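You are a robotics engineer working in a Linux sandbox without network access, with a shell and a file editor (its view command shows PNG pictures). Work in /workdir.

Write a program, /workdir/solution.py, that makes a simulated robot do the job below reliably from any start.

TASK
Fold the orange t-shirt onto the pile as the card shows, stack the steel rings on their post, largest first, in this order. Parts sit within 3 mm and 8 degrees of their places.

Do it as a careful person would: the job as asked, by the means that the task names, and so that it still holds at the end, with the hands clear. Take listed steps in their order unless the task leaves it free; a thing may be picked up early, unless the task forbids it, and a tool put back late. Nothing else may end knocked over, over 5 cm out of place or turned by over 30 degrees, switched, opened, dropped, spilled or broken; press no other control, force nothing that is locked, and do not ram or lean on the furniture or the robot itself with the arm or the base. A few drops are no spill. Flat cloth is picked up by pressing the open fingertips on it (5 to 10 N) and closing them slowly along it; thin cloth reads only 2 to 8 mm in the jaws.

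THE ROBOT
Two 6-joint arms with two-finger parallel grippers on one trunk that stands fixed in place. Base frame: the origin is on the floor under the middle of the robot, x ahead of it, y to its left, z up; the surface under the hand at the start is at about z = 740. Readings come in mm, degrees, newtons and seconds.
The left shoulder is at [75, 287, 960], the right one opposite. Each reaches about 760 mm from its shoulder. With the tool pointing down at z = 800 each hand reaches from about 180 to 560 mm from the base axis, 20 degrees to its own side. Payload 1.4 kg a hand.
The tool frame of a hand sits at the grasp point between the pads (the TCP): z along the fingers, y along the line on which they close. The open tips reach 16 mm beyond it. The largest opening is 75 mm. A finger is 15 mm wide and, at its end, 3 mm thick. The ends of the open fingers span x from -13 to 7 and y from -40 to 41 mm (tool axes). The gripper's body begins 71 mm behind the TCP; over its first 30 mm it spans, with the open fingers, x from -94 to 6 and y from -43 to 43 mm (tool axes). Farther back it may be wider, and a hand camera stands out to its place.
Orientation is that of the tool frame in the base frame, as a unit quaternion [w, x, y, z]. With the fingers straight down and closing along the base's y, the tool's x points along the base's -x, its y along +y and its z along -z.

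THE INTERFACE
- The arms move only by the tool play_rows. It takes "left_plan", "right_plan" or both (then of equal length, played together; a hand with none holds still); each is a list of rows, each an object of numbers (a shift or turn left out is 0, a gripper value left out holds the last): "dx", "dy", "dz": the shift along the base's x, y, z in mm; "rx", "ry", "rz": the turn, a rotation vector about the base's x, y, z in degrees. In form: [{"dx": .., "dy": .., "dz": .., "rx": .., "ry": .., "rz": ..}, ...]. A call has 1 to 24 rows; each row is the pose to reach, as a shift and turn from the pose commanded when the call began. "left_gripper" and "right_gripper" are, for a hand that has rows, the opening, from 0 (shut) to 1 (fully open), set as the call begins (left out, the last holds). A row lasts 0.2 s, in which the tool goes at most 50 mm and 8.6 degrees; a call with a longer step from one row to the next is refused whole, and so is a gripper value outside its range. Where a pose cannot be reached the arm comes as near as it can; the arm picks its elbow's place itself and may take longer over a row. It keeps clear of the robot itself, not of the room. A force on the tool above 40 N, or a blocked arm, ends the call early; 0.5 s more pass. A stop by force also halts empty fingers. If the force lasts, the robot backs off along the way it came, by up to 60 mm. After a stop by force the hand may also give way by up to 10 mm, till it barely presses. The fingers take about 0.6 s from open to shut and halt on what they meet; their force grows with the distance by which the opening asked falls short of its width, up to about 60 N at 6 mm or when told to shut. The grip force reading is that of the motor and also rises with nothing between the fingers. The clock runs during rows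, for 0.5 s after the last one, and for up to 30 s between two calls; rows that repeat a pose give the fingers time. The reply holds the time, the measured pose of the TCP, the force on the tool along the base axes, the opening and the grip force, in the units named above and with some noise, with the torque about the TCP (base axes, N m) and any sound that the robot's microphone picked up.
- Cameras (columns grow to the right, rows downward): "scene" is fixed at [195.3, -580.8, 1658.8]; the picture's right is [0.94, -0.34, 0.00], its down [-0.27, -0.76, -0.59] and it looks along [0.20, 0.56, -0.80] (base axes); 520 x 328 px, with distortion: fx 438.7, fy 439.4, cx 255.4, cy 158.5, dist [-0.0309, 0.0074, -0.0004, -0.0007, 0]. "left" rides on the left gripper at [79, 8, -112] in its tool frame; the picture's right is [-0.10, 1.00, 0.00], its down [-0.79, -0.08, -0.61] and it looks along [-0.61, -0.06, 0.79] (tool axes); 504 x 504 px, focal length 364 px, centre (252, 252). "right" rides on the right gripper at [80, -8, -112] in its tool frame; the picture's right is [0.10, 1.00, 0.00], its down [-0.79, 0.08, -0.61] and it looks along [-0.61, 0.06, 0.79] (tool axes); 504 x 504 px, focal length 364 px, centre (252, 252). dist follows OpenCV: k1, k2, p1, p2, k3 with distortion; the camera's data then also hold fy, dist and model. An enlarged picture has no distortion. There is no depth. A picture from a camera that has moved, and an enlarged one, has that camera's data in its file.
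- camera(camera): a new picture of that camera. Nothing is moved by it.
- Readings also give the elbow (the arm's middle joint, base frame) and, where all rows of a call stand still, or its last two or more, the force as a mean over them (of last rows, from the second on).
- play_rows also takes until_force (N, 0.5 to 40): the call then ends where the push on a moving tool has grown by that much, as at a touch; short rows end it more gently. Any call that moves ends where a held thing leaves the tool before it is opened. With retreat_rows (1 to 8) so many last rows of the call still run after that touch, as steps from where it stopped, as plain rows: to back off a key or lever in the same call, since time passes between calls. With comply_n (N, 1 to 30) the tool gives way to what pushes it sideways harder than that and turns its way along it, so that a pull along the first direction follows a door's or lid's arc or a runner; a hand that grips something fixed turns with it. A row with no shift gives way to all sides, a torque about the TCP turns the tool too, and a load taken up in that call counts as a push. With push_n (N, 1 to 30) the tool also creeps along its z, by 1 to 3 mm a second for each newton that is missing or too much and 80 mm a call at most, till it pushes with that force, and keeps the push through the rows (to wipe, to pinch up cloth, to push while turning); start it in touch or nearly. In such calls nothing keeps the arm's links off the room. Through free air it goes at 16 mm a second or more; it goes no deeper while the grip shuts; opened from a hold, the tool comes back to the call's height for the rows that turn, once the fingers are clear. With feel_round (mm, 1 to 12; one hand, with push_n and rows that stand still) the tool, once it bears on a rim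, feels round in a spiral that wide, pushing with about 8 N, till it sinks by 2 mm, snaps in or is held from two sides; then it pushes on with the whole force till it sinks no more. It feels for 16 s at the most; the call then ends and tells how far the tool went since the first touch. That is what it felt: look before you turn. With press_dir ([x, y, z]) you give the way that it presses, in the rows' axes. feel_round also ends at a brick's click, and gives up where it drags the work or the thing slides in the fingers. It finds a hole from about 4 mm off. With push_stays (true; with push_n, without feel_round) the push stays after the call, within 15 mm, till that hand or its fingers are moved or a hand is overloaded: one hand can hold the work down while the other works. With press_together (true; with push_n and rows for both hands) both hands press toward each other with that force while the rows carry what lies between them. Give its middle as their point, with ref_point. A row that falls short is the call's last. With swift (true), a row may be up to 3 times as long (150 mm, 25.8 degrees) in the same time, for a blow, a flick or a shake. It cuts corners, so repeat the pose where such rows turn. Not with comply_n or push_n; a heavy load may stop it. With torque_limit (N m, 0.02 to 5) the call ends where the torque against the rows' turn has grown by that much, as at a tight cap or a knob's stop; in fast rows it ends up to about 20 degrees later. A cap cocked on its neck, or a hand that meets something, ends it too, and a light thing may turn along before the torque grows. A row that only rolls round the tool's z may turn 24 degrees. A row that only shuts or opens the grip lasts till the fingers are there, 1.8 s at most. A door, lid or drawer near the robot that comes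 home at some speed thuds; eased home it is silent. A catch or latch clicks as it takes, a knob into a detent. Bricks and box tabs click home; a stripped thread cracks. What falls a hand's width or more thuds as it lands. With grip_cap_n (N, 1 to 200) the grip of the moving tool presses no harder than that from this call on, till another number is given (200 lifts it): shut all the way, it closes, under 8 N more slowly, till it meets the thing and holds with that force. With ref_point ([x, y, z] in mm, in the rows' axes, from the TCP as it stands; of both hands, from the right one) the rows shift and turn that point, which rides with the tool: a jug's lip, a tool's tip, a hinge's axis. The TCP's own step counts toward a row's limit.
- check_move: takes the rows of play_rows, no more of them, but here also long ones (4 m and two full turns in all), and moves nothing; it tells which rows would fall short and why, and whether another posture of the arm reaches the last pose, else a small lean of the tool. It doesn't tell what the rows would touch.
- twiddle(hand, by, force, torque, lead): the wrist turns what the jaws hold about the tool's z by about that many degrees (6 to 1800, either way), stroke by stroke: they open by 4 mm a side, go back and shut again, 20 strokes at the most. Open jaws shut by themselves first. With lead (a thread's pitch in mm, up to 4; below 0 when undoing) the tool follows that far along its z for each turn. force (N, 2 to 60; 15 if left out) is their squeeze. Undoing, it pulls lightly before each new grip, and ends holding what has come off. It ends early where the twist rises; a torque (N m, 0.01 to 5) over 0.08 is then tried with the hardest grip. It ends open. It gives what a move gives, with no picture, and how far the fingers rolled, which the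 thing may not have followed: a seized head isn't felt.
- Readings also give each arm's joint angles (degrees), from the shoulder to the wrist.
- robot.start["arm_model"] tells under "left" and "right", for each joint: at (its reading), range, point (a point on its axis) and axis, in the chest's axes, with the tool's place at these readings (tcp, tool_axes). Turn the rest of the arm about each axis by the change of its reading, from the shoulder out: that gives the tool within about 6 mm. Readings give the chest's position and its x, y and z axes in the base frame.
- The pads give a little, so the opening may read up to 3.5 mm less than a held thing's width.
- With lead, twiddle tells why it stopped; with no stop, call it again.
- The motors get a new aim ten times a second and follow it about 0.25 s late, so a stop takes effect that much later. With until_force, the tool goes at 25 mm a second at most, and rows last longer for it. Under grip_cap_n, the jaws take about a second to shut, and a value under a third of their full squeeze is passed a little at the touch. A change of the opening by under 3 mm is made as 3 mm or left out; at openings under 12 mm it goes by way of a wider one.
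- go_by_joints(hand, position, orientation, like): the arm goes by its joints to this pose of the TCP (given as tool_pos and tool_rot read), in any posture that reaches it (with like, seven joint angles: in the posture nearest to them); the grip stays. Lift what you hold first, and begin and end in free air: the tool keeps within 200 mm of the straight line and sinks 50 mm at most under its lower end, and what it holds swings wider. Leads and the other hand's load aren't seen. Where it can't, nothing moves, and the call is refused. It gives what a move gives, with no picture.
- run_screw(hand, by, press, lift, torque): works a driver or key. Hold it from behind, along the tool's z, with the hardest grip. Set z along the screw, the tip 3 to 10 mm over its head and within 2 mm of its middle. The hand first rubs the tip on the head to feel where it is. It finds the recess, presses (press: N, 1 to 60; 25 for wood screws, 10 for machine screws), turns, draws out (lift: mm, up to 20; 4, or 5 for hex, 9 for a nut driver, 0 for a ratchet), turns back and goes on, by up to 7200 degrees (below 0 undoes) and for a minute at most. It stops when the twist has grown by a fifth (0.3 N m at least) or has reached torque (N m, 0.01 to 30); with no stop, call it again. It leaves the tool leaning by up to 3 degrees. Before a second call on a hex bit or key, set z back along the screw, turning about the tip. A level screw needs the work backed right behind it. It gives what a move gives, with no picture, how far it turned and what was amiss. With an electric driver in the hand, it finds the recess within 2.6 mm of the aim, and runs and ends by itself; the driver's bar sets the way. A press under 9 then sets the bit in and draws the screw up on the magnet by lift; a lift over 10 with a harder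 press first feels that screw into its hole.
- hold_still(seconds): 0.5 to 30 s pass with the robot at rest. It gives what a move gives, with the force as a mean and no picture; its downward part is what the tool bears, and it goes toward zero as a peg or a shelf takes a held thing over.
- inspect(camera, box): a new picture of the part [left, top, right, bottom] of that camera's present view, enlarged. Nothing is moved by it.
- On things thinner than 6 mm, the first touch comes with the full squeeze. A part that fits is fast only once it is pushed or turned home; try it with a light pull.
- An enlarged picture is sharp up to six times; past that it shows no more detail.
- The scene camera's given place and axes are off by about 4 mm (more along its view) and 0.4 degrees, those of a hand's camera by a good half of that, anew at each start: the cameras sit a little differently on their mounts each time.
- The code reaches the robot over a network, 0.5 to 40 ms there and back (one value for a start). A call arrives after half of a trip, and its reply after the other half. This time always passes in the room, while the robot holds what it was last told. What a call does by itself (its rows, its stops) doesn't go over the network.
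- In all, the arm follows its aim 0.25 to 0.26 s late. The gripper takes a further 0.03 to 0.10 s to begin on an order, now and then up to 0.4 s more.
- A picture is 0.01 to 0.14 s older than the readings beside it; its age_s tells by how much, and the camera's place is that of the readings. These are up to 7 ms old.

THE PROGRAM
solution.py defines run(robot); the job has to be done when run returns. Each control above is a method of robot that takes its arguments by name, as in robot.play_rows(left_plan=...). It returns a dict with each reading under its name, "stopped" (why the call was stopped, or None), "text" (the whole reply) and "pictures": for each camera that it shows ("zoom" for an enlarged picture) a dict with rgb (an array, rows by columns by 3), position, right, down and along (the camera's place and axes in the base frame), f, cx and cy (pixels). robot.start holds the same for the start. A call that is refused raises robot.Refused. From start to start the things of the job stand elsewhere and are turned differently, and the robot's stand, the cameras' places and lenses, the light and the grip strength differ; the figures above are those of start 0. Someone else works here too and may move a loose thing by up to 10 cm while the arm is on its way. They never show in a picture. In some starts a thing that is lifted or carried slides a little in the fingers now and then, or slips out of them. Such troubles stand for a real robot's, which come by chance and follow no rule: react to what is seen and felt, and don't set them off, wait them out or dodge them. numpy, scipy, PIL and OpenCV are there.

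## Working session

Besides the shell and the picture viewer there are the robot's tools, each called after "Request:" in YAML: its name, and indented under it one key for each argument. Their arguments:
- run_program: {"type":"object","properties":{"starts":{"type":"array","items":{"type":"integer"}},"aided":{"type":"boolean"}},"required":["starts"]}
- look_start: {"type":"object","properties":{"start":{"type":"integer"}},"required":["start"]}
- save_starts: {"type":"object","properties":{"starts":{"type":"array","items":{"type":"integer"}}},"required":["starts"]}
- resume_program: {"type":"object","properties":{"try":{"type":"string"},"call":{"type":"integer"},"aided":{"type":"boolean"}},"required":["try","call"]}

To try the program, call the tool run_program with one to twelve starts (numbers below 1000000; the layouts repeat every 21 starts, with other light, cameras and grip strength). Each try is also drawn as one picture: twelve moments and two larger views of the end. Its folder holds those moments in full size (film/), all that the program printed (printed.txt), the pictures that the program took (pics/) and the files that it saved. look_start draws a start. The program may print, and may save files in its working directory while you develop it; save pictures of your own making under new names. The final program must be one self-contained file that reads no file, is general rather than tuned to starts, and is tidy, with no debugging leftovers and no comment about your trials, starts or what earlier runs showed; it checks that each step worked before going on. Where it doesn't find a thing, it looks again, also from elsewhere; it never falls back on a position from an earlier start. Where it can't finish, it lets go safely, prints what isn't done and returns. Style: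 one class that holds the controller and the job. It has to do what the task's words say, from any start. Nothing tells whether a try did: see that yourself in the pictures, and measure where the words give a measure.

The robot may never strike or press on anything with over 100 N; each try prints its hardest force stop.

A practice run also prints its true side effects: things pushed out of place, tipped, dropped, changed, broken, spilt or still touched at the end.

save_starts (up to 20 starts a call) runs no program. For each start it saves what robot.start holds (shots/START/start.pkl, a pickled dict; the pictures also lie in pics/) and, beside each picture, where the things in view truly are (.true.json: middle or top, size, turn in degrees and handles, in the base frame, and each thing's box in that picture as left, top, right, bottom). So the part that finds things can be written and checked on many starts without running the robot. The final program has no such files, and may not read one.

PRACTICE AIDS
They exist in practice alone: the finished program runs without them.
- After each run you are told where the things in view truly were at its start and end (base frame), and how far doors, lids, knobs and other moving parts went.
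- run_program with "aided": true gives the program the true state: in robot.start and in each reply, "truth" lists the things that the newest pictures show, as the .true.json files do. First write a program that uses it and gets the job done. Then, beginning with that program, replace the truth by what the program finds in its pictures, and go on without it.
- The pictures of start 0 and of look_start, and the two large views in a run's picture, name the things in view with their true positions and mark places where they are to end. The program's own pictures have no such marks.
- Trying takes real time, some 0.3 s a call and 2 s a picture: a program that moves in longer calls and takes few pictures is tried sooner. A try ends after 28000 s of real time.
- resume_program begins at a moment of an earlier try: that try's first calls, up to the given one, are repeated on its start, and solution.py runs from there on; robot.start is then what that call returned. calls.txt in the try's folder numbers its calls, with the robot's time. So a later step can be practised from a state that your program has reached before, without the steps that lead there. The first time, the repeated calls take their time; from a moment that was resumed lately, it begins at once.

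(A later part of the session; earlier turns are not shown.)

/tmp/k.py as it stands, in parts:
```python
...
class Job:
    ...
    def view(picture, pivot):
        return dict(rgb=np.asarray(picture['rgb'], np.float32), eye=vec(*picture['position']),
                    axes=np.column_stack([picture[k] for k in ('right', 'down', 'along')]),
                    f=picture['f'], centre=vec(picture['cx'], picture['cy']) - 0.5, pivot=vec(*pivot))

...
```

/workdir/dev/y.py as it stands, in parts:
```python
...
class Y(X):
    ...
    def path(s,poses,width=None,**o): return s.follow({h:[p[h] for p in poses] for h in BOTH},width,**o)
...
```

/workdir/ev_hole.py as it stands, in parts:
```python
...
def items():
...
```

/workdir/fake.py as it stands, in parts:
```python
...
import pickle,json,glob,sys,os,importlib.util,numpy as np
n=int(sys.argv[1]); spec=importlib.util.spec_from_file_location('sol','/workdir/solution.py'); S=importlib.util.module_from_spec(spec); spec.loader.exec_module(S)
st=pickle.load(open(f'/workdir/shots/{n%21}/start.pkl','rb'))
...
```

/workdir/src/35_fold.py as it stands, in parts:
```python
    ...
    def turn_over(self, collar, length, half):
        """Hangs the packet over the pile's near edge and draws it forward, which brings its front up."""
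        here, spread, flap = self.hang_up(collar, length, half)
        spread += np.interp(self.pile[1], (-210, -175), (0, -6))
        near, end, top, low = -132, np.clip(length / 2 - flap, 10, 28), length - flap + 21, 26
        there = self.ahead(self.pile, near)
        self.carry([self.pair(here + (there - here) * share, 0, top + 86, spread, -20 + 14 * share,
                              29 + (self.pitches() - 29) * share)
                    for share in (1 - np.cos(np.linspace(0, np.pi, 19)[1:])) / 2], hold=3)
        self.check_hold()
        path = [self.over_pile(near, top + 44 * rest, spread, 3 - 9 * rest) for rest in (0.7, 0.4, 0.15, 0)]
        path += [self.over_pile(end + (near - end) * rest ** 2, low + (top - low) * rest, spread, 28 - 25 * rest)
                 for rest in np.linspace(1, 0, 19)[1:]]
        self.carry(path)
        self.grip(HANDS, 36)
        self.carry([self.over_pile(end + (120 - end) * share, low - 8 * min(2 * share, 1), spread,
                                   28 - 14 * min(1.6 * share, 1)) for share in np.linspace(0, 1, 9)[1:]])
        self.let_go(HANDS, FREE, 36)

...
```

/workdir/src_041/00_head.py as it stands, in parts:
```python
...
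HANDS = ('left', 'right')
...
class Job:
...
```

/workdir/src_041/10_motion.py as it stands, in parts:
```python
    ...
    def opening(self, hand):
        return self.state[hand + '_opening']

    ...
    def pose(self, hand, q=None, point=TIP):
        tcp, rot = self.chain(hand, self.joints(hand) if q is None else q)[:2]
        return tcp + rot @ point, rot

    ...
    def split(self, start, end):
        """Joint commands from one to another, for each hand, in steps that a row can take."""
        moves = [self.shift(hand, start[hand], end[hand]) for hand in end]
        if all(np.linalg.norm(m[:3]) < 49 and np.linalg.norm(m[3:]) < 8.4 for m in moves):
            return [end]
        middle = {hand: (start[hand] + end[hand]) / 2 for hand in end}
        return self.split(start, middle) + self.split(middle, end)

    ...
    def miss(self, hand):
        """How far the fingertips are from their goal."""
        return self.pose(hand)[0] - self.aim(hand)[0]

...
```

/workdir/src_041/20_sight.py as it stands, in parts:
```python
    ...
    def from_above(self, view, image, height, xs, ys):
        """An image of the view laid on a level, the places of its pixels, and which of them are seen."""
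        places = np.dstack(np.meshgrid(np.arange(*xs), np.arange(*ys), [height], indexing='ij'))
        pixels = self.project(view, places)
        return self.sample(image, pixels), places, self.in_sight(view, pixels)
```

```bash
cd /workdir; python3 - <<'E'
import sys; sys.path.insert(0,'/workdir'); from ed import *
sub(F,"np.clip(length / 2 - flap, 10, 28)","np.clip(length / 2 - flap - 5, 6, 24)")
E
cat > dev/u.py <<'E'

# ---------------------------------------------------------------- dev
import os,sys,time,traceback
np.set_printoptions(precision=1, suppress=True, linewidth=400)
LOG=open('log.txt','w',buffering=1); T0=time.time()
def short(x):
    if isinstance(x,dict): return '<view>' if 'rgb' in x else '{'+' '.join(f'{k}:{short(v)}' for k,v in x.items() if k!='clutter')+'}'
    if isinstance(x,(list,tuple)): return '('+' '.join(map(short,x))+')' if len(x)<9 else f'<{len(x)}>'
    if isinstance(x,np.ndarray): return f'<rot {x[:2,2].round(2).tolist()}>' if x.shape==(3,3) else str(x) if x.size<9 else '<>'
    if isinstance(x,float): return f'{x:.1f}'
    return str(x)
class U(Job):
    n=0; no=0; rn=0; depth=0
    def call(s,name,**a):
        r=Job.call(s,name,**a); s.n+=1
        if r.get('stopped'): print('STOP',s.n,r['stopped'],file=LOG)
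        return r
    def top(s,view,name,z,xs=(150,710),ys=(0,450),marks=()):
        im=s.from_above(view,view['rgb'],z,xs,ys)[0].clip(0,255).astype(np.uint8).copy()
        cv2.imwrite(name+'.png',np.ascontiguousarray(im[::-1,::-1,::-1]))
    def overview(s,y):
        v=Job.overview(s,y); s.top(v,f'o{s.no}',748); s.no+=1; return v
    done=False
    def smooth(s): Job.smooth(s); s.done=True
    def over(s,place):
        v=Job.over(s,place)
        if s.done:
            x,y=s.pile[:2].astype(int); s.top(v,f'res{s.rn}',800,(x-170,x+170),(y-170,y+170)); s.rn+=1
        return v
def traced(name):
    inner=getattr(U,name)
    def outer(s,*a,**k):
        s.depth+=1
        try: r=inner(s,*a,**k)
        finally: s.depth-=1
        print(' '*s.depth+f"[{s.n}] t={s.state['clock']} {name}",short(a)[:200],'->',short(r)[:260],'| o',[s.opening(h) for h in HANDS],
              *(['pile',s.pile] if 'pile' in name else ['loose',[(int(r['size']),r['centre'][:2].astype(int).tolist(),round(float(r['score']),2)) for r in s.loose]] if name=='survey' else
                [f"{s.pose(h)[0]} e{s.miss(h)} Fz{s.state[h+'_force'][2]}" for h in HANDS if name in('carry','pinch','touch_down','let_go')]),file=LOG)
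        return r
    setattr(U,name,outer)
for name in '''find_pile find_shirt cuff fold_side measure slide corner pinch touch_down take_edge carry fold_hem swing_round near_pile sight_pile left_behind take_collar hang_up turn_over
pat lies_on_pile survey sight_post best_grasp ring_near pick_ring bring_near sight_hole line_up thread_ring is_stacked stack_ring withdraw'''.split(): traced(name)
def run(robot):
    b=U(robot)
    try: b.run()
    except Exception: print(traceback.format_exc(),file=LOG); raise
    print('END',b.state['clock'],time.time()-T0,file=LOG)
E
cat > mku.sh <<'E'
#!/bin/bash
cd /workdir; ./mk.sh src/00_head.py src/10_motion.py src/20_sight.py src/30_cloth_sight.py src/35_fold.py src/40_rings.py "$@"
E
chmod +x mku.sh; ./mku.sh dev/u.py; cat fake.py; python3 fake.py 3 /workdir/fk.py; tail -42 /tmp/f_start3/log.txt | cut -c1-220
```

```text
# kinematic stand-in, to catch coding errors before a real try
import pickle,json,glob,sys,os,importlib.util,numpy as np
n=int(sys.argv[1]); spec=importlib.util.spec_from_file_location('sol','/workdir/solution.py'); S=importlib.util.module_from_spec(spec); spec.loader.exec_module(S)
st=pickle.load(open(f'/workdir/shots/{n%21}/start.pkl','rb'))
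th={}
for f in glob.glob(f'/workdir/shots/{n%21}/**/*.true.json',recursive=True):
    for t in json.load(open(f))['things']: th[(t['name'],t['centre'][2])]=t
st['truth']=list(th.values())
class R:
    start=st
    class Refused(Exception): pass
    def __init__(s): s.j=S.Job(s); s.st=dict(st); s.p={h:s.j.chain(h,s.j.joints(h))[:2] for h in S.HANDS}; s.q={h:s.j.joints(h) for h in S.HANDS}
    def play_rows(s,**a):
        for h in S.HANDS:
            if h+'_plan' in a:
                p0,R0=s.p[h]; assert 1<=len(a[h+'_plan'])<=24
                for r in a[h+'_plan']:
                    p=p0+[r['dx'],r['dy'],r['dz']]; Rr=S.turn([r['rx'],r['ry'],r['rz']])@R0
                    assert np.linalg.norm(p-s.p[h][0])<50 and np.linalg.norm(S.turn_of(Rr@s.p[h][1].T))<8.6
                    s.p[h]=(p,Rr); s.q[h]=s.j.solve(h,p,Rr,s.q[h],np.zeros(3),(5,5,5))
                tip,rr=s.j.pose(h,s.q[h]); fl=743+abs(rr[2,1])*s.st[h+'_opening']/2
                if tip[2]<fl: p=p+[0,0,fl-tip[2]]; s.q[h]=s.j.solve(h,p,Rr,s.q[h],np.zeros(3),(5,5,5))
                s.st[h+'_joint angles']=np.insert(s.q[h],2,0).tolist(); s.st[h+'_tool_pos']=p.tolist(); s.st['clock']=round(s.st['clock']+.5+.2*len(a[h+'_plan']),1)
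        return dict(s.st,stopped=None)
    def camera(s,camera): return dict(s.st,stopped=None)
d=f'/tmp/f_start{n}'; os.makedirs(d,exist_ok=True); os.chdir(d)
if hasattr(S,'FAKE'): S.FAKE()
if len(sys.argv)>2: exec(open(sys.argv[2]).read())
S.run(R())
Not done: folding the shirt onto the pile and stacking the rings (the folded shirt could not be picked up).
  corner [-3.  65.3]  corner [ -3.  -66.3]  [145] down [6.0, 6.0] t=265.8 rt=14 | [270.2 288.5 746.9] e[-29.5   6.1   3.8] z[ 0.1 -0.4] Fz0.6 o75.0 | [272.5  97.3 745.5] e[-36.  -53.9  -2.1] z[0.  0.3] Fz0.6 o75.0
  corner [-6.  58.3]  corner [ -7.  -51.3]  [151] down [6.0, 6.0] t=275.5 rt=15 | [269.7 282.1 746.8] e[-30.4   6.7   3.7] z[ 0.1 -0.4] Fz0.6 o75.0 | [275.4 108.6 746. ] e[-32.1 -57.6  -1.3] z[0.1 0.3] Fz0.6 o75.0
  [157] shut t=281.5 rt=15 | [333.6 288.7 744.8] e[-3.2 10.9  0.6] z[ 0.2 -0.4] Fz0.6 o7 | [323.1 120.2 744. ] e[-21.  -48.4   0.9] z[0.1 0.3] Fz0.6 o7
  held {'left': array([79.9, 69.3, -3. ]), 'right': array([ 58.2, -98.2,  -3.8])} [[-62, -96, 2], [-62, 236, 2], [282, 322, 3], [283, -182, 3], [371, 70, 2]] top 10.0
  [160] carried t=284.5 rt=15 | [358.6 289.3 816.9] e[ 4.2 -2.8  7.9] z[ 0.2 -0.5] Fz0.6 o7 | [348.4 124.  825.9] e[ 4.2  4.4 17.7] z[0.1 0.5] Fz0.6 o7
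  lifted [[-62, -96, 2], [-62, 236, 2], [282, 322, 3], [283, -182, 3], [371, 70, 2]] top 10.0
  behind left True
  behind right False
  [165] carried t=287.1 rt=16 | [336.7 292.2 744.2] e[-4.8  3.  -6.8] z[ 0.2 -0.5] Fz0.6 o7 | [319.2 115.6 743.6] e[-3.9 -4.6 -6.7] z[0.1 0.5] Fz0.6 o7
  [165] laid t=287.1 rt=16 | [336.7 292.2 744.2] e[-4.8  3.  -6.8] z[ 0.2 -0.5] Fz0.6 o7
  corner [-4.  65.3]  [174] down [6.0, 6.0] t=296.9 rt=16 | [258.8 287.2 748.2] e[-33.4   5.3   3.8] z[ 0.2 -0.4] Fz0.6 o75.0
  corner [-6.  57.3]  [179] down [6.0, 6.0] t=302.1 rt=16 | [258.1 280.  748.1] e[-34.6   6.1   3.7] z[ 0.2 -0.4] Fz0.6 o75.0
  [185] shut t=305.1 rt=17 | [321.8 286.8 745.1] e[-7.1 10.4  0.6] z[ 0.2 -0.4] Fz0.6 o7
  held {'left': array([68. , 68.1, -3.6])} [[-62, -96, 2], [-62, 236, 2], [282, 322, 3], [283, -182, 3], [371, 70, 2]] top 10.0
  [188] carried t=307.7 rt=17 | [346.8 287.4 815.8] e[ 4.1 -2.7  7.4] z[ 0.2 -0.5] Fz0.6 o7 | [348.4 124.  825.9] e[ 4.2  4.4 17.7] z[0.1 0.5] Fz0.6 o7
  lifted [[-62, -96, 2], [-62, 236, 2], [282, 322, 3], [283, -182, 3], [371, 70, 2]] top 10.0
  behind left False
  behind right False
  [193] carried t=312.7 rt=17 | [365.7 290.9 985.1] e[ 0.2 -0.8  7.3] z[ 0.3 -0.5] Fz0.6 o7 | [381.6 117.4 988.8] e[ 4.8 -4.3 11. ] z[0.3 0.5] Fz0.6 o7
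  [194] carried t=322.1 rt=18 | [154.8 -86.3 979.6] e[ 1.4 -7.7  1.9] z[ 0.1 -0.5] Fz0.6 o7 | [ 161.3 -251.3  982. ] e[-1.6 -2.7  4.3] z[0.1 0.3] Fz0.6 o7
  hang [[-98, 255, 2], [-120, 587, 2], [219, 696, 3], [253, 192, 3], [324, 450, 2]] top 10.0
  [197] carried t=331.9 rt=18 | [303.2 -69.2 804.2] e[-0.   1.1 -3.8] z[-0.4 -0.6] Fz0.6 o7 | [ 311.2 -236.9  807.6] e[-1.4  3.4 -0.4] z[-0.5  0.4] Fz0.6 o7
  [199] carried t=337.5 rt=18 | [400.2 -63.  794.3] e[-0.9  1.9 -5.7] z[-0.2 -0.5] Fz0.6 o36.0 | [ 409.7 -238.8  796.2] e[-0.8 -3.9 -3.8] z[-0.3  0.4] Fz0.6 o36.0
  [199] laid t=337.5 rt=18 | [400.2 -63.  794.3] e[-0.9  1.9 -5.7] z[-0.2 -0.5] Fz0.6 o36.0 | [ 409.7 -238.8  796.2] e[-0.8 -3.9 -3.8] z[-0.3  0.4] Fz0.6 o36.0
  laid [[-98, 255, 2], [-120, 587, 2], [219, 696, 3], [253, 192, 3], [324, 450, 2]] top 10.0
  freed [[-98, 255, 2], [-120, 587, 2], [219, 696, 3], [253, 192, 3], [324, 450, 2]] top 10.0
  [211] down [6.0, 6.0] t=353.3 rt=19 | [ 278.7 -144.5  743.3] e[19.   7.5  3.2] z[-0.2 -0. ] Fz0.6 o75.0
  pat (-30,) -39 top -32.0 [[-120, 587], [-98, 255], [253, 192], [219, 696]] neck [324, 450, 2]
  stroked top -32.0 [[-120, 587], [-98, 255], [253, 192], [219, 696]] neck [324, 450, 2]
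  [222] down [6.0, 6.0] t=363.8 rt=20 | [ 359.4 -141.4  743.1] e[14.9  5.8  2.9] z[-0.2 -0. ] Fz0.6 o75.0
  pat (55, 0) -39 top -32.0 [[-120, 587], [-98, 255], [253, 192], [219, 696]] neck [324, 450, 2]
  [230] down [6.0, 6.0] t=372.5 rt=20 | [ 210.5 -156.3  743.2] e[12.7 -0.9  2.8] z[-0.2 -0. ] Fz0.6 o75.0
  pat (-92, 0) -39 top -32.0 [[-120, 587], [-98, 255], [253, 192], [219, 696]] neck [324, 450, 2]
  [237] down [6.0, 6.0] t=379.3 rt=21 | [ 240.  -110.9  743.2] e[17.3  7.1  1.3] z[-0.2 -0. ] Fz0.6 o75.0
  pat (-65, 36) -39 top -32.0 [[-120, 587], [-98, 255], [253, 192], [219, 696]] neck [324, 450, 2]
  [245] down [6.0, 6.0] t=387.2 rt=21 | [ 238.7 -186.2  743.1] e[12.   3.6  2.5] z[-0.2 -0. ] Fz0.6 o75.0
  pat (-65, -36) -39 top -32.0 [[-120, 587], [-98, 255], [253, 192], [219, 696]] neck [324, 450, 2]
RESULT rect [[-120, 587], [-98, 255], [253, 192], [219, 696]] own [[-98, 255, 2], [-120, 587, 2], [219, 696, 3], [253, 192, 3], [324, 450, 2]] top 10.0 pile [ 300. -141.    0.]
  print [ 276.3 -153.9    2.7]
ONPILE True
stop
END 401.2 21.956051111221313
```

```bash
cd /workdir; grep -c . log.txt; grep left_behind log.txt | cut -c1-150; cat >> fk.py <<'E'
if hasattr(S,'U'): S.U.left_behind=lambda s,*a: False
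E
python3 fake.py 3 /workdir/fk.py; grep -v touch_down log.txt | tail -32 | cut -c1-260; rm log.txt
```

```text
75
   [130] t=240.7 left_behind (left [258.5 214.3   3.8]) -> True | o [7, 7]
   [131] t=240.7 left_behind (right [258.5 214.3   3.8]) -> True | o [7, 7]
   [155] t=280.7 left_behind (left [258.5 214.3   3.8]) -> True | o [7, 7]
   [156] t=280.7 left_behind (right [258.5 214.3   3.8]) -> True | o [7, 7]
   [180] t=320.7 left_behind (left [258.5 214.3   3.8]) -> True | o [7, 7]
   [181] t=320.7 left_behind (right [258.5 214.3   3.8]) -> True | o [7, 7]
Not done: stacking the rings (the post was not found).
 [96] t=179.5 slide ([363.9 223.  740. ] [405. 200. 740.] -197.8 10) -> None | o [75.0, 26.0]
 [100] t=190.6 measure ([405. 200.   0.] [220. 180.] 10 35) -> ([364.  221.3   3.8] [221.9 182.5] <>) | o [7, 26.0]
[100] t=190.6 swing_round ([363.9 223.    3.8]) -> ([258.5 214.3   3.8] 217.3 91.3) | o [7, 26.0]
 [104] t=194.9 near_pile (0) -> [ 289.3 -150.1    3. ] | o [7, 75.0] pile [ 290.8 -148.5    3.4]
 [108] t=201.4 near_pile (90) -> [ 289.9 -150.5    3.2] | o [7, 75.0] pile [ 290.8 -148.5    3.4]
[108] t=201.4 sight_pile () -> None | o [7, 75.0] pile [ 289.6 -150.3    3.2]
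    [114] t=216.1 corner (left [258.5 214.3   3.8] 91.3 32 4.0) -> [-3.  65.3] | o [75.0, 75.0]
    [115] t=216.1 corner (right [258.5 214.3   3.8] 91.3 32 4.0) -> [ -3.  -66.3] | o [75.0, 75.0]
    [119] t=222.0 corner (left [258.5 214.3   3.8] 91.3 32 -2.9) -> [-6.  58.3] | o [75.0, 75.0]
    [120] t=222.0 corner (right [258.5 214.3   3.8] 91.3 32 -4.3) -> [ -7.  -51.3] | o [75.0, 75.0]
    [128] t=237.7 pinch ((left right) 75.0 [36.6  2.4 -4.7] 6 4) -> (left right) | o [7, 7] [333.6 288.7 744.8] e[-3.2 10.9  0.6] Fz0.6 [323.1 120.2 744. ] e[-21.  -48.4   0.9] Fz0.6
   [128] t=237.7 take_edge <9> -> {left:[79.9 69.3 -3. ] right:[ 58.2 -98.2  -3.8]} | o [7, 7]
   [129] t=240.7 carry (({left:([340.4 291.2 765. ] <rot [0.18, -0.47]>) right:([330.2 118.6 764.2] <rot [0.12, 0.49]>)} {left:([347.4 291.7 787. ] <rot [0.18, -0.47]>) right:([337.2 119.1 786.2] <rot [0.12, 0.49]>)} {left: -> None | o [7, 7] [358.6 289.3 816.
  [129] t=240.7 take_collar ([258.5 214.3   3.8] 91.3 12.0) -> ([100.9  79.2] [  71.3 -100.2]) | o [7, 7]
  [130] t=245.7 carry (<10>) -> None | o [7, 7] [366.  292.1 984.7] e[ 0.5 -0.8  7.4] Fz0.6 [381.6 117.4 988.8] e[ 4.8 -4.4 11.5] Fz0.6
 [130] t=245.7 hang_up ([258.5 214.3   3.8] 217.3 91.3) -> ([370.2 221.7   3.8] [ 85.7 -85.7] 87.0) | o [7, 7]
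 [131] t=255.1 carry (<18>) -> None | o [7, 7] [154.8 -85.9 979.2] e[ 1.4 -7.9  1.9] Fz0.6 [ 161.4 -251.8  981.5] e[-1.6 -2.7  4.3] Fz0.6
 [132] t=264.9 carry (<22>) -> None | o [7, 7] [301.8 -68.7 804.2] e[-0.   1.1 -3.8] Fz0.6 [ 309.7 -238.5  807.5] e[-1.6  2.5 -0.5] Fz0.6
 [134] t=270.5 carry (({left:([314.7 -69.  806. ] <rot [-0.33, -0.56]>) right:([ 324.2 -240.3  806. ] <rot [-0.4, 0.43]>)} {left:([327.6 -68.3 804. ] <rot [-0.29, -0.55]>) right:([ 337.1 -239.5  804. ] <rot [-0.36, 0.43]> -> None | o [36.0, 36.0] [404.1 -62.1 
[136] t=274.9 turn_over ([258.5 214.3   3.8] 217.3 91.3) -> None | o [36.0, 36.0]
[143] t=287.8 pat (-30) -> -38.7 | o [36.0, 75.0]
[150] t=298.3 pat (55 0) -> -38.9 | o [36.0, 75.0]
[157] t=307.0 pat (-92 0) -> -38.8 | o [36.0, 75.0]
[163] t=313.8 pat (-65 36) -> -38.8 | o [36.0, 75.0]
[170] t=321.7 pat (-65 -36) -> -38.9 | o [36.0, 75.0]
[172] t=325.2 lies_on_pile () -> True | o [36.0, 7] pile [ 289.6 -150.3    3.2]
[176] t=331.6 survey (((400 -80) (400 -260))) -> None | o [36.0, 7] loose []
[182] t=337.3 survey (((430 -170) (370 0) (380 -330))) -> None | o [36.0, 7] loose []
[186] t=341.1 survey (((400 -80) (400 -260))) -> None | o [36.0, 7] loose []
[192] t=346.8 survey (((430 -170) (370 0) (380 -330))) -> None | o [36.0, 7] loose []
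[193] t=348.3 withdraw () -> None | o [36.0, 7]
END 348.3 16.40122675895691
```

Request:
run_program:
  starts: [20,5019,5000,5002,5003,5005,5007,5009,5010,5012,5014,5017]
  aided: false

```text
start 20: the program ran to its end; ended at 535 s after 325 calls; force stops 0; side effects: none; picture: runs/042_start20/film.png
truly, at the start (base frame, mm): orange t-shirt middle [421.0, 171.0, 742.0], its own corners (two of the hem, then the upper outer ends) [[202.0, -12.0, 742.0], [178.0, 320.0, 742.0], [518.0, 430.0, 743.0], [553.0, -73.0, 743.0]], the middle of its top edge [623.0, 185.0, 742.0], 100% lying open; large ballast ring middle [498.0, -322.0, 746.0], turned -14.0 degrees; medium ballast ring middle [605.0, -82.0, 746.0], turned 39.0 degrees; small ballast ring middle [574.0, -358.0, 746.0], turned -20.0 degrees; tiny ballast ring middle [617.0, -157.0, 746.0], turned 165.0 degrees; probe box middle [230.0, -460.0, 755.0], turned -87.0 degrees; gauge block box middle [320.0, -460.0, 754.0], turned -94.0 degrees; brown carton left bottom flap middle [250.0, -660.0, 748.0], turned to 0.0 degrees (shut 90.0, open 0.0); load cell box middle [410.0, -460.0, 760.0], turned -85.0 degrees; brown carton left wall middle [335.0, -660.0, 748.0], turned to 2.0 degrees (shut 90.0, open 0.0); folded orange t-shirt middle [303.0, -276.0, 771.0], turned -83.0 degrees; brown carton front bottom flap middle [246.0, -695.0, 742.0], turned to 0.0 degrees (shut 90.0, open 0.0); brown carton middle [335.0, -695.0, 742.0], turned -90.0 degrees; folded orange t-shirt middle [315.0, -267.0, 750.0], turned -86.0 degrees; brown carton left top flap middle [420.0, -660.0, 748.0], turned to 0.0 degrees (shut 90.0, open 0.0); brown carton front top flap middle [424.0, -695.0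, 742.0], turned to 0.0 degrees (shut 90.0, open 0.0)
truly, at the end (base frame, mm): orange t-shirt middle [302.0, -266.0, 796.0], its own corners (two of the hem, then the upper outer ends) [[389.0, -208.0, 788.0], [376.0, -318.0, 788.0], [354.0, -229.0, 796.0], [330.0, -318.0, 796.0]], the middle of its top edge [403.0, -252.0, 784.0], 24% lying open; large ballast ring middle [481.0, -182.0, 754.0], turned 5.0 degrees; medium ballast ring middle [480.0, -182.0, 766.0], turned -61.0 degrees; small ballast ring middle [481.0, -182.0, 778.0], turned 22.0 degrees; tiny ballast ring middle [481.0, -181.0, 790.0], turned 6.0 degrees; folded orange t-shirt middle [303.0, -276.0, 771.0], turned -83.0 degrees; folded orange t-shirt middle [315.0, -267.0, 750.0], turned -86.0 degrees; probe box middle [230.0, -460.0, 755.0], turned -87.0 degrees; gauge block box middle [320.0, -460.0, 754.0], turned -94.0 degrees; load cell box middle [410.0, -460.0, 760.0], turned -85.0 degrees; address label middle [560.0, -480.0, 815.0], turned -90.0 degrees; brown carton left bottom flap middle [250.0, -660.0, 748.0], turned to 0.0 degrees (shut 90.0, open 0.0); label feeder middle [586.0, -480.0, 777.0], turned -90.0 degrees; brown carton left wall middle [335.0, -660.0, 748.0], turned to 2.0 degrees (shut 90.0, open 0.0); brown carton left top flap middle [420.0, -660.0, 748.0], turned to 0.0 degrees (shut 90.0, open 0.0); brown carton front bottom flap middle [246.0, -695.0, 742.0], turned to 0.0 degrees (shut 90.0, open 0.0)
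truly, parts that move: brown carton left bottom flap turns from 90 (shut) to 0 (open) degrees: 0 at the start, 0 to 0 on the way, 0 at the end; brown carton left wall turns from 90 (shut) to 0 (open) degrees: 2 at the start, 2 to 2 on the way, 2 at the end; brown carton front bottom flap turns from 90 (shut) to 0 (open) degrees: 0 at the start, 0 to 0 on the way, 0 at the end; brown carton left top flap turns from 90 (shut) to 0 (open) degrees: 0 at the start, 0 to 0 on the way, 0 at the end; brown carton front top flap turns from 90 (shut) to 0 (open) degrees: 0 at the start, 0 to 0 on the way, 0 at the end

start 5019: the program ran to its end; ended at 565 s after 343 calls; force stops 0; side effects: none; picture: runs/042_start5019/film.png
truly, at the start (base frame, mm): orange t-shirt middle [415.0, 296.0, 742.0], its own corners (two of the hem, then the upper outer ends) [[185.0, 127.0, 742.0], [182.0, 460.0, 742.0], [527.0, 550.0, 743.0], [533.0, 45.0, 743.0]], the middle of its top edge [618.0, 298.0, 742.0], 100% lying open; large ballast ring middle [538.0, -168.0, 746.0], turned -92.0 degrees; medium ballast ring middle [569.0, -40.0, 746.0], turned -77.0 degrees; small ballast ring middle [487.0, -257.0, 746.0], turned 135.0 degrees; tiny ballast ring middle [605.0, -239.0, 746.0], turned 64.0 degrees; brown carton left bottom flap middle [250.0, -560.0, 748.0], turned to 0.0 degrees (shut 90.0, open 0.0); probe box middle [230.0, -360.0, 755.0], turned -87.0 degrees; brown carton left wall middle [335.0, -560.0, 748.0], turned to 2.0 degrees (shut 90.0, open 0.0); gauge block box middle [320.0, -360.0, 754.0], turned -94.0 degrees; brown carton front bottom flap middle [246.0, -595.0, 742.0], turned to 0.0 degrees (shut 90.0, open 0.0); brown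 carton middle [335.0, -595.0, 742.0], turned -90.0 degrees; load cell box middle [410.0, -360.0, 760.0], turned -85.0 degrees; brown carton left top flap middle [420.0, -560.0, 748.0], turned to 0.0 degrees (shut 90.0, open 0.0); brown carton front top flap middle [424.0, -595.0, 742.0], turned to 0.0 degrees (shut 90.0, open 0.0); folded orange t-shirt middle [288.0, -175.0, 771.0], turned -87.0 degrees; brown carton back bottom flap middle [246.0, -745.0, 751.0], turned to 0.0 degrees (shut 90.0, open 0.0)
truly, at the end (base frame, mm): orange t-shirt middle [288.0, -173.0, 795.0], its own corners (two of the hem, then the upper outer ends) [[356.0, -130.0, 790.0], [361.0, -219.0, 787.0], [328.0, -111.0, 800.0], [319.0, -240.0, 800.0]], the middle of its top edge [401.0, -181.0, 783.0], 25% lying open; large ballast ring middle [480.0, -82.0, 754.0], turned 118.0 degrees; medium ballast ring middle [480.0, -82.0, 766.0], turned 147.0 degrees; small ballast ring middle [480.0, -82.0, 778.0], turned 78.0 degrees; tiny ballast ring middle [480.0, -82.0, 790.0], turned -79.0 degrees; probe box middle [230.0, -360.0, 755.0], turned -87.0 degrees; gauge block box middle [320.0, -360.0, 754.0], turned -94.0 degrees; folded orange t-shirt middle [287.0, -175.0, 771.0], turned -87.0 degrees; load cell box middle [410.0, -360.0, 760.0], turned -85.0 degrees; folded orange t-shirt middle [299.0, -169.0, 750.0], turned -90.0 degrees; brown carton left bottom flap middle [250.0, -560.0, 748.0], turned to 0.0 degrees (shut 90.0, open 0.0); brown carton left wall middle [335.0, -560.0, 748.0], turned to 2.0 degrees (shut 90.0, open 0.0); address label middle [560.0, -380.0, 815.0], turned -90.0 degrees; brown carton front bottom flap middle [246.0, -595.0, 742.0], turned to 0.0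 degrees (shut 90.0, open 0.0); brown carton left top flap middle [420.0, -560.0, 748.0], turned to 0.0 degrees (shut 90.0, open 0.0); brown carton middle [335.0, -595.0, 742.0], turned -90.0 degrees
truly, parts that move: brown carton left bottom flap turns from 90 (shut) to 0 (open) degrees: 0 at the start, 0 to 0 on the way, 0 at the end; brown carton left wall turns from 90 (shut) to 0 (open) degrees: 2 at the start, 2 to 2 on the way, 2 at the end; brown carton front bottom flap turns from 90 (shut) to 0 (open) degrees: 0 at the start, 0 to 0 on the way, 0 at the end; brown carton left top flap turns from 90 (shut) to 0 (open) degrees: 0 at the start, 0 to 0 on the way, 0 at the end; brown carton front top flap turns from 90 (shut) to 0 (open) degrees: 0 at the start, 0 to 0 on the way, 0 at the end; brown carton back bottom flap turns from 90 (shut) to 0 (open) degrees: 0 at the start, 0 to 0 on the way, 0 at the end; brown carton back wall turns from 90 (shut) to 0 (open) degrees: 178 at the start, 178 to 178 on the way, 178 at the end; brown carton back top flap turns from 90 (shut) to 0 (open) degrees: 0 at the start, 0 to 0 on the way, 0 at the end

start 5000: the program ran to its end; ended at 560 s after 330 calls; force stops 0; side effects: none; picture: runs/042_start5000/film.png
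truly, at the start (base frame, mm): orange t-shirt middle [416.0, 297.0, 742.0], its own corners (two of the hem, then the upper outer ends) [[206.0, 103.0, 742.0], [166.0, 434.0, 742.0], [499.0, 561.0, 743.0], [561.0, 60.0, 743.0]], the middle of its top edge [617.0, 322.0, 742.0], 100% lying open; large ballast ring middle [490.0, -164.0, 746.0], turned -93.0 degrees; medium ballast ring middle [565.0, -47.0, 746.0], turned 99.0 degrees; small ballast ring middle [403.0, 33.0, 746.0], turned -107.0 degrees; tiny ballast ring middle [533.0, -235.0, 746.0], turned 107.0 degrees; probe box middle [230.0, -360.0, 755.0], turned -87.0 degrees; brown carton left bottom flap middle [250.0, -560.0, 748.0], turned to 0.0 degrees (shut 90.0, open 0.0); gauge block box middle [320.0, -360.0, 754.0], turned -94.0 degrees; brown carton left wall middle [335.0, -560.0, 748.0], turned to 2.0 degrees (shut 90.0, open 0.0); brown carton front bottom flap middle [246.0, -595.0, 742.0], turned to 0.0 degrees (shut 90.0, open 0.0); brown carton middle [335.0, -595.0, 742.0], turned -90.0 degrees; load cell box middle [410.0, -360.0, 760.0], turned -85.0 degrees; brown carton left top flap middle [420.0, -560.0, 748.0], turned to 0.0 degrees (shut 90.0, open 0.0); brown carton front top flap middle [424.0, -595.0, 742.0], turned to 0.0 degrees (shut 90.0, open 0.0); address label middle [560.0, -380.0, 815.0], turned -90.0 degrees; brown carton back bottom flap middle [246.0, -745.0, 751.0], turned to 0.0 degrees (shut 90.0, open 0.0)
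truly, at the end (base frame, mm): orange t-shirt middle [296.0, -161.0, 795.0], its own corners (two of the hem, then the upper outer ends) [[376.0, -95.0, 785.0], [374.0, -212.0, 786.0], [325.0, -94.0, 801.0], [323.0, -214.0, 805.0]], the middle of its top edge [403.0, -143.0, 782.0], 25% lying open; large ballast ring middle [479.0, -82.0, 754.0], turned -122.0 degrees; medium ballast ring middle [479.0, -82.0, 766.0], turned -37.0 degrees; small ballast ring middle [479.0, -82.0, 778.0], turned 148.0 degrees; tiny ballast ring middle [479.0, -82.0, 790.0], turned -11.0 degrees; probe box middle [230.0, -360.0, 755.0], turned -87.0 degrees; gauge block box middle [320.0, -360.0, 754.0], turned -94.0 degrees; load cell box middle [410.0, -360.0, 760.0], turned -85.0 degrees; folded orange t-shirt middle [287.0, -162.0, 771.0], turned -86.0 degrees; folded orange t-shirt middle [300.0, -155.0, 750.0], turned -88.0 degrees; brown carton left bottom flap middle [250.0, -560.0, 748.0], turned to 0.0 degrees (shut 90.0, open 0.0); brown carton left wall middle [335.0, -560.0, 748.0], turned to 2.0 degrees (shut 90.0, open 0.0); address label middle [560.0, -380.0, 815.0], turned -90.0 degrees; brown carton front bottom flap middle [246.0, -595.0, 742.0], turned to 0.0 degrees (shut 90.0, open 0.0); brown carton left top flap middle [420.0, -560.0, 748.0], turned to 0.0 degrees (shut 90.0, open 0.0); brown carton middle [335.0, -595.0, 742.0], turned -90.0 degrees
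truly, parts that move: brown carton left bottom flap turns from 90 (shut) to 0 (open) degrees: 0 at the start, 0 to 0 on the way, 0 at the end; brown carton left wall turns from 90 (shut) to 0 (open) degrees: 2 at the start, 2 to 2 on the way, 2 at the end; brown carton front bottom flap turns from 90 (shut) to 0 (open) degrees: 0 at the start, 0 to 0 on the way, 0 at the end; brown carton left top flap turns from 90 (shut) to 0 (open) degrees: 0 at the start, 0 to 0 on the way, 0 at the end; brown carton front top flap turns from 90 (shut) to 0 (open) degrees: 0 at the start, 0 to 0 on the way, 0 at the end; brown carton back bottom flap turns from 90 (shut) to 0 (open) degrees: 0 at the start, 0 to 0 on the way, 0 at the end

start 5002: the program ran to its end; ended at 653 s after 380 calls; force stops 0; side effects: none; picture: runs/042_start5002/film.png
truly, at the start (base frame, mm): orange t-shirt middle [446.0, 179.0, 742.0], its own corners (two of the hem, then the upper outer ends) [[228.0, -4.0, 742.0], [203.0, 328.0, 742.0], [542.0, 440.0, 743.0], [580.0, -64.0, 743.0]], the middle of its top edge [648.0, 195.0, 742.0], 100% lying open; large ballast ring middle [530.0, -280.0, 746.0], turned -90.0 degrees; medium ballast ring middle [640.0, -117.0, 746.0], turned 70.0 degrees; small ballast ring middle [604.0, -238.0, 746.0], turned 67.0 degrees; tiny ballast ring middle [541.0, -379.0, 746.0], turned 68.0 degrees; probe box middle [280.0, -460.0, 755.0], turned -87.0 degrees; gauge block box middle [370.0, -460.0, 754.0], turned -94.0 degrees; brown carton left bottom flap middle [300.0, -660.0, 748.0], turned to 0.0 degrees (shut 90.0, open 0.0); brown carton front bottom flap middle [296.0, -695.0, 742.0], turned to 0.0 degrees (shut 90.0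, open 0.0); brown carton left wall middle [385.0, -660.0, 748.0], turned to 2.0 degrees (shut 90.0, open 0.0); load cell box middle [460.0, -460.0, 760.0], turned -85.0 degrees; folded orange t-shirt middle [341.0, -236.0, 771.0], turned -87.0 degrees; folded orange t-shirt middle [352.0, -230.0, 750.0], turned -90.0 degrees; brown carton left top flap middle [470.0, -660.0, 748.0], turned to 0.0 degrees (shut 90.0, open 0.0); brown carton front top flap middle [474.0, -695.0, 742.0], turned to 0.0 degrees (shut 90.0, open 0.0); address label middle [610.0, -480.0, 815.0], turned -90.0 degrees
truly, at the end (base frame, mm): orange t-shirt middle [327.0, -228.0, 794.0], its own corners (two of the hem, then the upper outer ends) [[407.0, -186.0, 788.0], [399.0, -277.0, 789.0], [361.0, -159.0, 793.0], [358.0, -227.0, 791.0]], the middle of its top edge [435.0, -208.0, 783.0], 25% lying open; large ballast ring middle [530.0, -181.0, 754.0], turned 179.0 degrees; medium ballast ring middle [530.0, -182.0, 766.0], turned -111.0 degrees; small ballast ring middle [530.0, -182.0, 778.0], turned -9.0 degrees; tiny ballast ring middle [530.0, -182.0, 790.0], turned -91.0 degrees; folded orange t-shirt middle [341.0, -236.0, 771.0], turned -87.0 degrees; probe box middle [280.0, -460.0, 755.0], turned -87.0 degrees; folded orange t-shirt middle [352.0, -230.0, 750.0], turned -90.0 degrees; gauge block box middle [370.0, -460.0, 754.0], turned -94.0 degrees; load cell box middle [460.0, -460.0, 760.0], turned -85.0 degrees; address label middle [610.0, -480.0, 815.0], turned -90.0 degrees; brown carton left wall middle [385.0, -660.0, 748.0], turned to 2.0 degrees (shut 90.0, open 0.0); label feeder middle [636.0, -480.0, 777.0], turned -90.0 degrees
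truly, parts that move: brown carton left bottom flap turns from 90 (shut) to 0 (open) degrees: 0 at the start, 0 to 0 on the way, 0 at the end; brown carton front bottom flap turns from 90 (shut) to 0 (open) degrees: 0 at the start, 0 to 0 on the way, 0 at the end; brown carton left wall turns from 90 (shut) to 0 (open) degrees: 2 at the start, 2 to 2 on the way, 2 at the end; brown carton left top flap turns from 90 (shut) to 0 (open) degrees: 0 at the start, 0 to 0 on the way, 0 at the end; brown carton front top flap turns from 90 (shut) to 0 (open) degrees: 0 at the start, 0 to 0 on the way, 0 at the end

start 5003: the program ran to its end; ended at 606 s after 357 calls; force stops 0; side effects: none; picture: runs/042_start5003/film.png
truly, at the start (base frame, mm): orange t-shirt middle [458.0, 316.0, 742.0], its own corners (two of the hem, then the upper outer ends) [[232.0, 142.0, 742.0], [221.0, 475.0, 742.0], [564.0, 572.0, 743.0], [581.0, 68.0, 743.0]], the middle of its top edge [661.0, 323.0, 742.0], 100% lying open; large ballast ring middle [480.0, -180.0, 746.0], turned -90.0 degrees; medium ballast ring middle [602.0, -74.0, 746.0], turned 22.0 degrees; small ballast ring middle [553.0, -212.0, 746.0], turned 129.0 degrees; tiny ballast ring middle [671.0, -268.0, 746.0], turned 53.0 degrees; brown carton left bottom flap middle [250.0, -560.0, 748.0], turned to 0.0 degrees (shut 90.0, open 0.0); probe box middle [230.0, -360.0, 755.0], turned -87.0 degrees; brown carton left wall middle [335.0, -560.0, 748.0], turned to 2.0 degrees (shut 90.0, open 0.0); brown carton front bottom flap middle [246.0, -595.0, 742.0], turned to 0.0 degrees (shut 90.0, open 0.0); gauge block box middle [320.0, -360.0, 754.0], turned -94.0 degrees; brown carton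 middle [335.0, -595.0, 742.0], turned -90.0 degrees; load cell box middle [410.0, -360.0, 760.0], turned -85.0 degrees; brown carton left top flap middle [420.0, -560.0, 748.0], turned to 0.0 degrees (shut 90.0, open 0.0); folded orange t-shirt middle [285.0, -98.0, 771.0], turned -88.0 degrees; folded orange t-shirt middle [295.0, -94.0, 750.0], turned -91.0 degrees; brown carton front top flap middle [424.0, -595.0, 742.0], turned to 0.0 degrees (shut 90.0, open 0.0)
truly, at the end (base frame, mm): orange t-shirt middle [272.0, -103.0, 796.0], its own corners (two of the hem, then the upper outer ends) [[379.0, -58.0, 792.0], [341.0, -167.0, 788.0], [293.0, -46.0, 801.0], [310.0, -152.0, 802.0]], the middle of its top edge [373.0, -94.0, 793.0], 23% lying open; large ballast ring middle [479.0, -82.0, 754.0], turned -118.0 degrees; medium ballast ring middle [480.0, -82.0, 766.0], turned -170.0 degrees; small ballast ring middle [480.0, -82.0, 778.0], turned -169.0 degrees; tiny ballast ring middle [480.0, -82.0, 790.0], turned -41.0 degrees; probe box middle [230.0, -360.0, 755.0], turned -87.0 degrees; gauge block box middle [320.0, -360.0, 754.0], turned -94.0 degrees; load cell box middle [410.0, -360.0, 760.0], turned -85.0 degrees; folded orange t-shirt middle [285.0, -98.0, 771.0], turned -88.0 degrees; brown carton left bottom flap middle [250.0, -560.0, 748.0], turned to 0.0 degrees (shut 90.0, open 0.0); brown carton left wall middle [335.0, -560.0, 748.0], turned to 2.0 degrees (shut 90.0, open 0.0); folded orange t-shirt middle [295.0, -94.0, 750.0], turned -91.0 degrees; address label middle [560.0, -380.0, 815.0], turned -90.0 degrees; brown carton front bottom flap middle [246.0, -595.0, 742.0], turned to 0.0 degrees (shut 90.0, open 0.0); brown carton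 left top flap middle [420.0, -560.0, 748.0], turned to 0.0 degrees (shut 90.0, open 0.0); brown carton middle [335.0, -595.0, 742.0], turned -90.0 degrees
truly, parts that move: brown carton left bottom flap turns from 90 (shut) to 0 (open) degrees: 0 at the start, 0 to 0 on the way, 0 at the end; brown carton left wall turns from 90 (shut) to 0 (open) degrees: 2 at the start, 2 to 2 on the way, 2 at the end; brown carton front bottom flap turns from 90 (shut) to 0 (open) degrees: 0 at the start, 0 to 0 on the way, 0 at the end; brown carton left top flap turns from 90 (shut) to 0 (open) degrees: 0 at the start, 0 to 0 on the way, 0 at the end; brown carton front top flap turns from 90 (shut) to 0 (open) degrees: 0 at the start, 0 to 0 on the way, 0 at the end; brown carton back bottom flap turns from 90 (shut) to 0 (open) degrees: 0 at the start, 0 to 0 on the way, 0 at the end; brown carton back wall turns from 90 (shut) to 0 (open) degrees: 178 at the start, 178 to 178 on the way, 178 at the end

start 5005: the program ran to its end; ended at 609 s after 356 calls; force stops 0; side effects: none; picture: runs/042_start5005/film.png
truly, at the start (base frame, mm): orange t-shirt middle [421.0, 270.0, 742.0], its own corners (two of the hem, then the upper outer ends) [[202.0, 88.0, 742.0], [178.0, 420.0, 742.0], [518.0, 530.0, 743.0], [553.0, 27.0, 743.0]], the middle of its top edge [623.0, 285.0, 742.0], 100% lying open; large ballast ring middle [614.0, -129.0, 746.0], turned -100.0 degrees; medium ballast ring middle [569.0, -46.0, 746.0], turned 90.0 degrees; small ballast ring middle [477.0, 10.0, 746.0], turned 97.0 degrees; tiny ballast ring middle [400.0, -273.0, 746.0], turned -11.0 degrees; folded orange t-shirt middle [287.0, -106.0, 771.0], turned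 -88.0 degrees; folded orange t-shirt middle [298.0, -101.0, 750.0], turned -90.0 degrees; probe box middle [230.0, -360.0, 755.0], turned -87.0 degrees; gauge block box middle [320.0, -360.0, 754.0], turned -94.0 degrees; load cell box middle [410.0, -360.0, 760.0], turned -85.0 degrees
truly, at the end (base frame, mm): orange t-shirt middle [306.0, -97.0, 795.0], its own corners (two of the hem, then the upper outer ends) [[394.0, -40.0, 787.0], [389.0, -145.0, 788.0], [348.0, -55.0, 792.0], [351.0, -112.0, 796.0]], the middle of its top edge [409.0, -83.0, 784.0], 24% lying open; large ballast ring middle [480.0, -82.0, 754.0], turned 29.0 degrees; medium ballast ring middle [480.0, -82.0, 766.0], turned -168.0 degrees; small ballast ring middle [480.0, -82.0, 778.0], turned -166.0 degrees; tiny ballast ring middle [479.0, -82.0, 790.0], turned -68.0 degrees; probe box middle [230.0, -360.0, 755.0], turned -87.0 degrees; gauge block box middle [320.0, -360.0, 754.0], turned -94.0 degrees; load cell box middle [410.0, -360.0, 760.0], turned -85.0 degrees; folded orange t-shirt middle [287.0, -106.0, 771.0], turned -88.0 degrees; folded orange t-shirt middle [298.0, -101.0, 750.0], turned -90.0 degrees; brown carton left bottom flap middle [250.0, -560.0, 748.0], turned to 0.0 degrees (shut 90.0, open 0.0); brown carton left wall middle [335.0, -560.0, 748.0], turned to 2.0 degrees (shut 90.0, open 0.0); address label middle [560.0, -380.0, 815.0], turned -90.0 degrees; brown carton front bottom flap middle [246.0, -595.0, 742.0], turned to 0.0 degrees (shut 90.0, open 0.0); brown carton left top flap middle [420.0, -560.0, 748.0], turned to 0.0 degrees (shut 90.0, open 0.0); brown carton middle [335.0, -595.0, 742.0], turned -90.0 degrees
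truly, parts that move: brown carton left bottom flap turns from 90 (shut) to 0 (open) degrees: 0 at the start, 0 to 0 on the way, 0 at the end; brown carton left wall turns from 90 (shut) to 0 (open) degrees: 2 at the start, 2 to 2 on the way, 2 at the end; brown carton left top flap turns from 90 (shut) to 0 (open) degrees: 0 at the start, 0 to 0 on the way, 0 at the end; brown carton front bottom flap turns from 90 (shut) to 0 (open) degrees: 0 at the start, 0 to 0 on the way, 0 at the end; brown carton back bottom flap turns from 90 (shut) to 0 (open) degrees: 0 at the start, 0 to 0 on the way, 0 at the end; brown carton front top flap turns from 90 (shut) to 0 (open) degrees: 0 at the start, 0 to 0 on the way, 0 at the end; brown carton back wall turns from 90 (shut) to 0 (open) degrees: 178 at the start, 178 to 178 on the way, 178 at the end; brown carton back top flap turns from 90 (shut) to 0 (open) degrees: 0 at the start, 0 to 0 on the way, 0 at the end

start 5007: the program ran to its end; ended at 567 s after 336 calls; force stops 0; side effects: none; picture: runs/042_start5007/film.png
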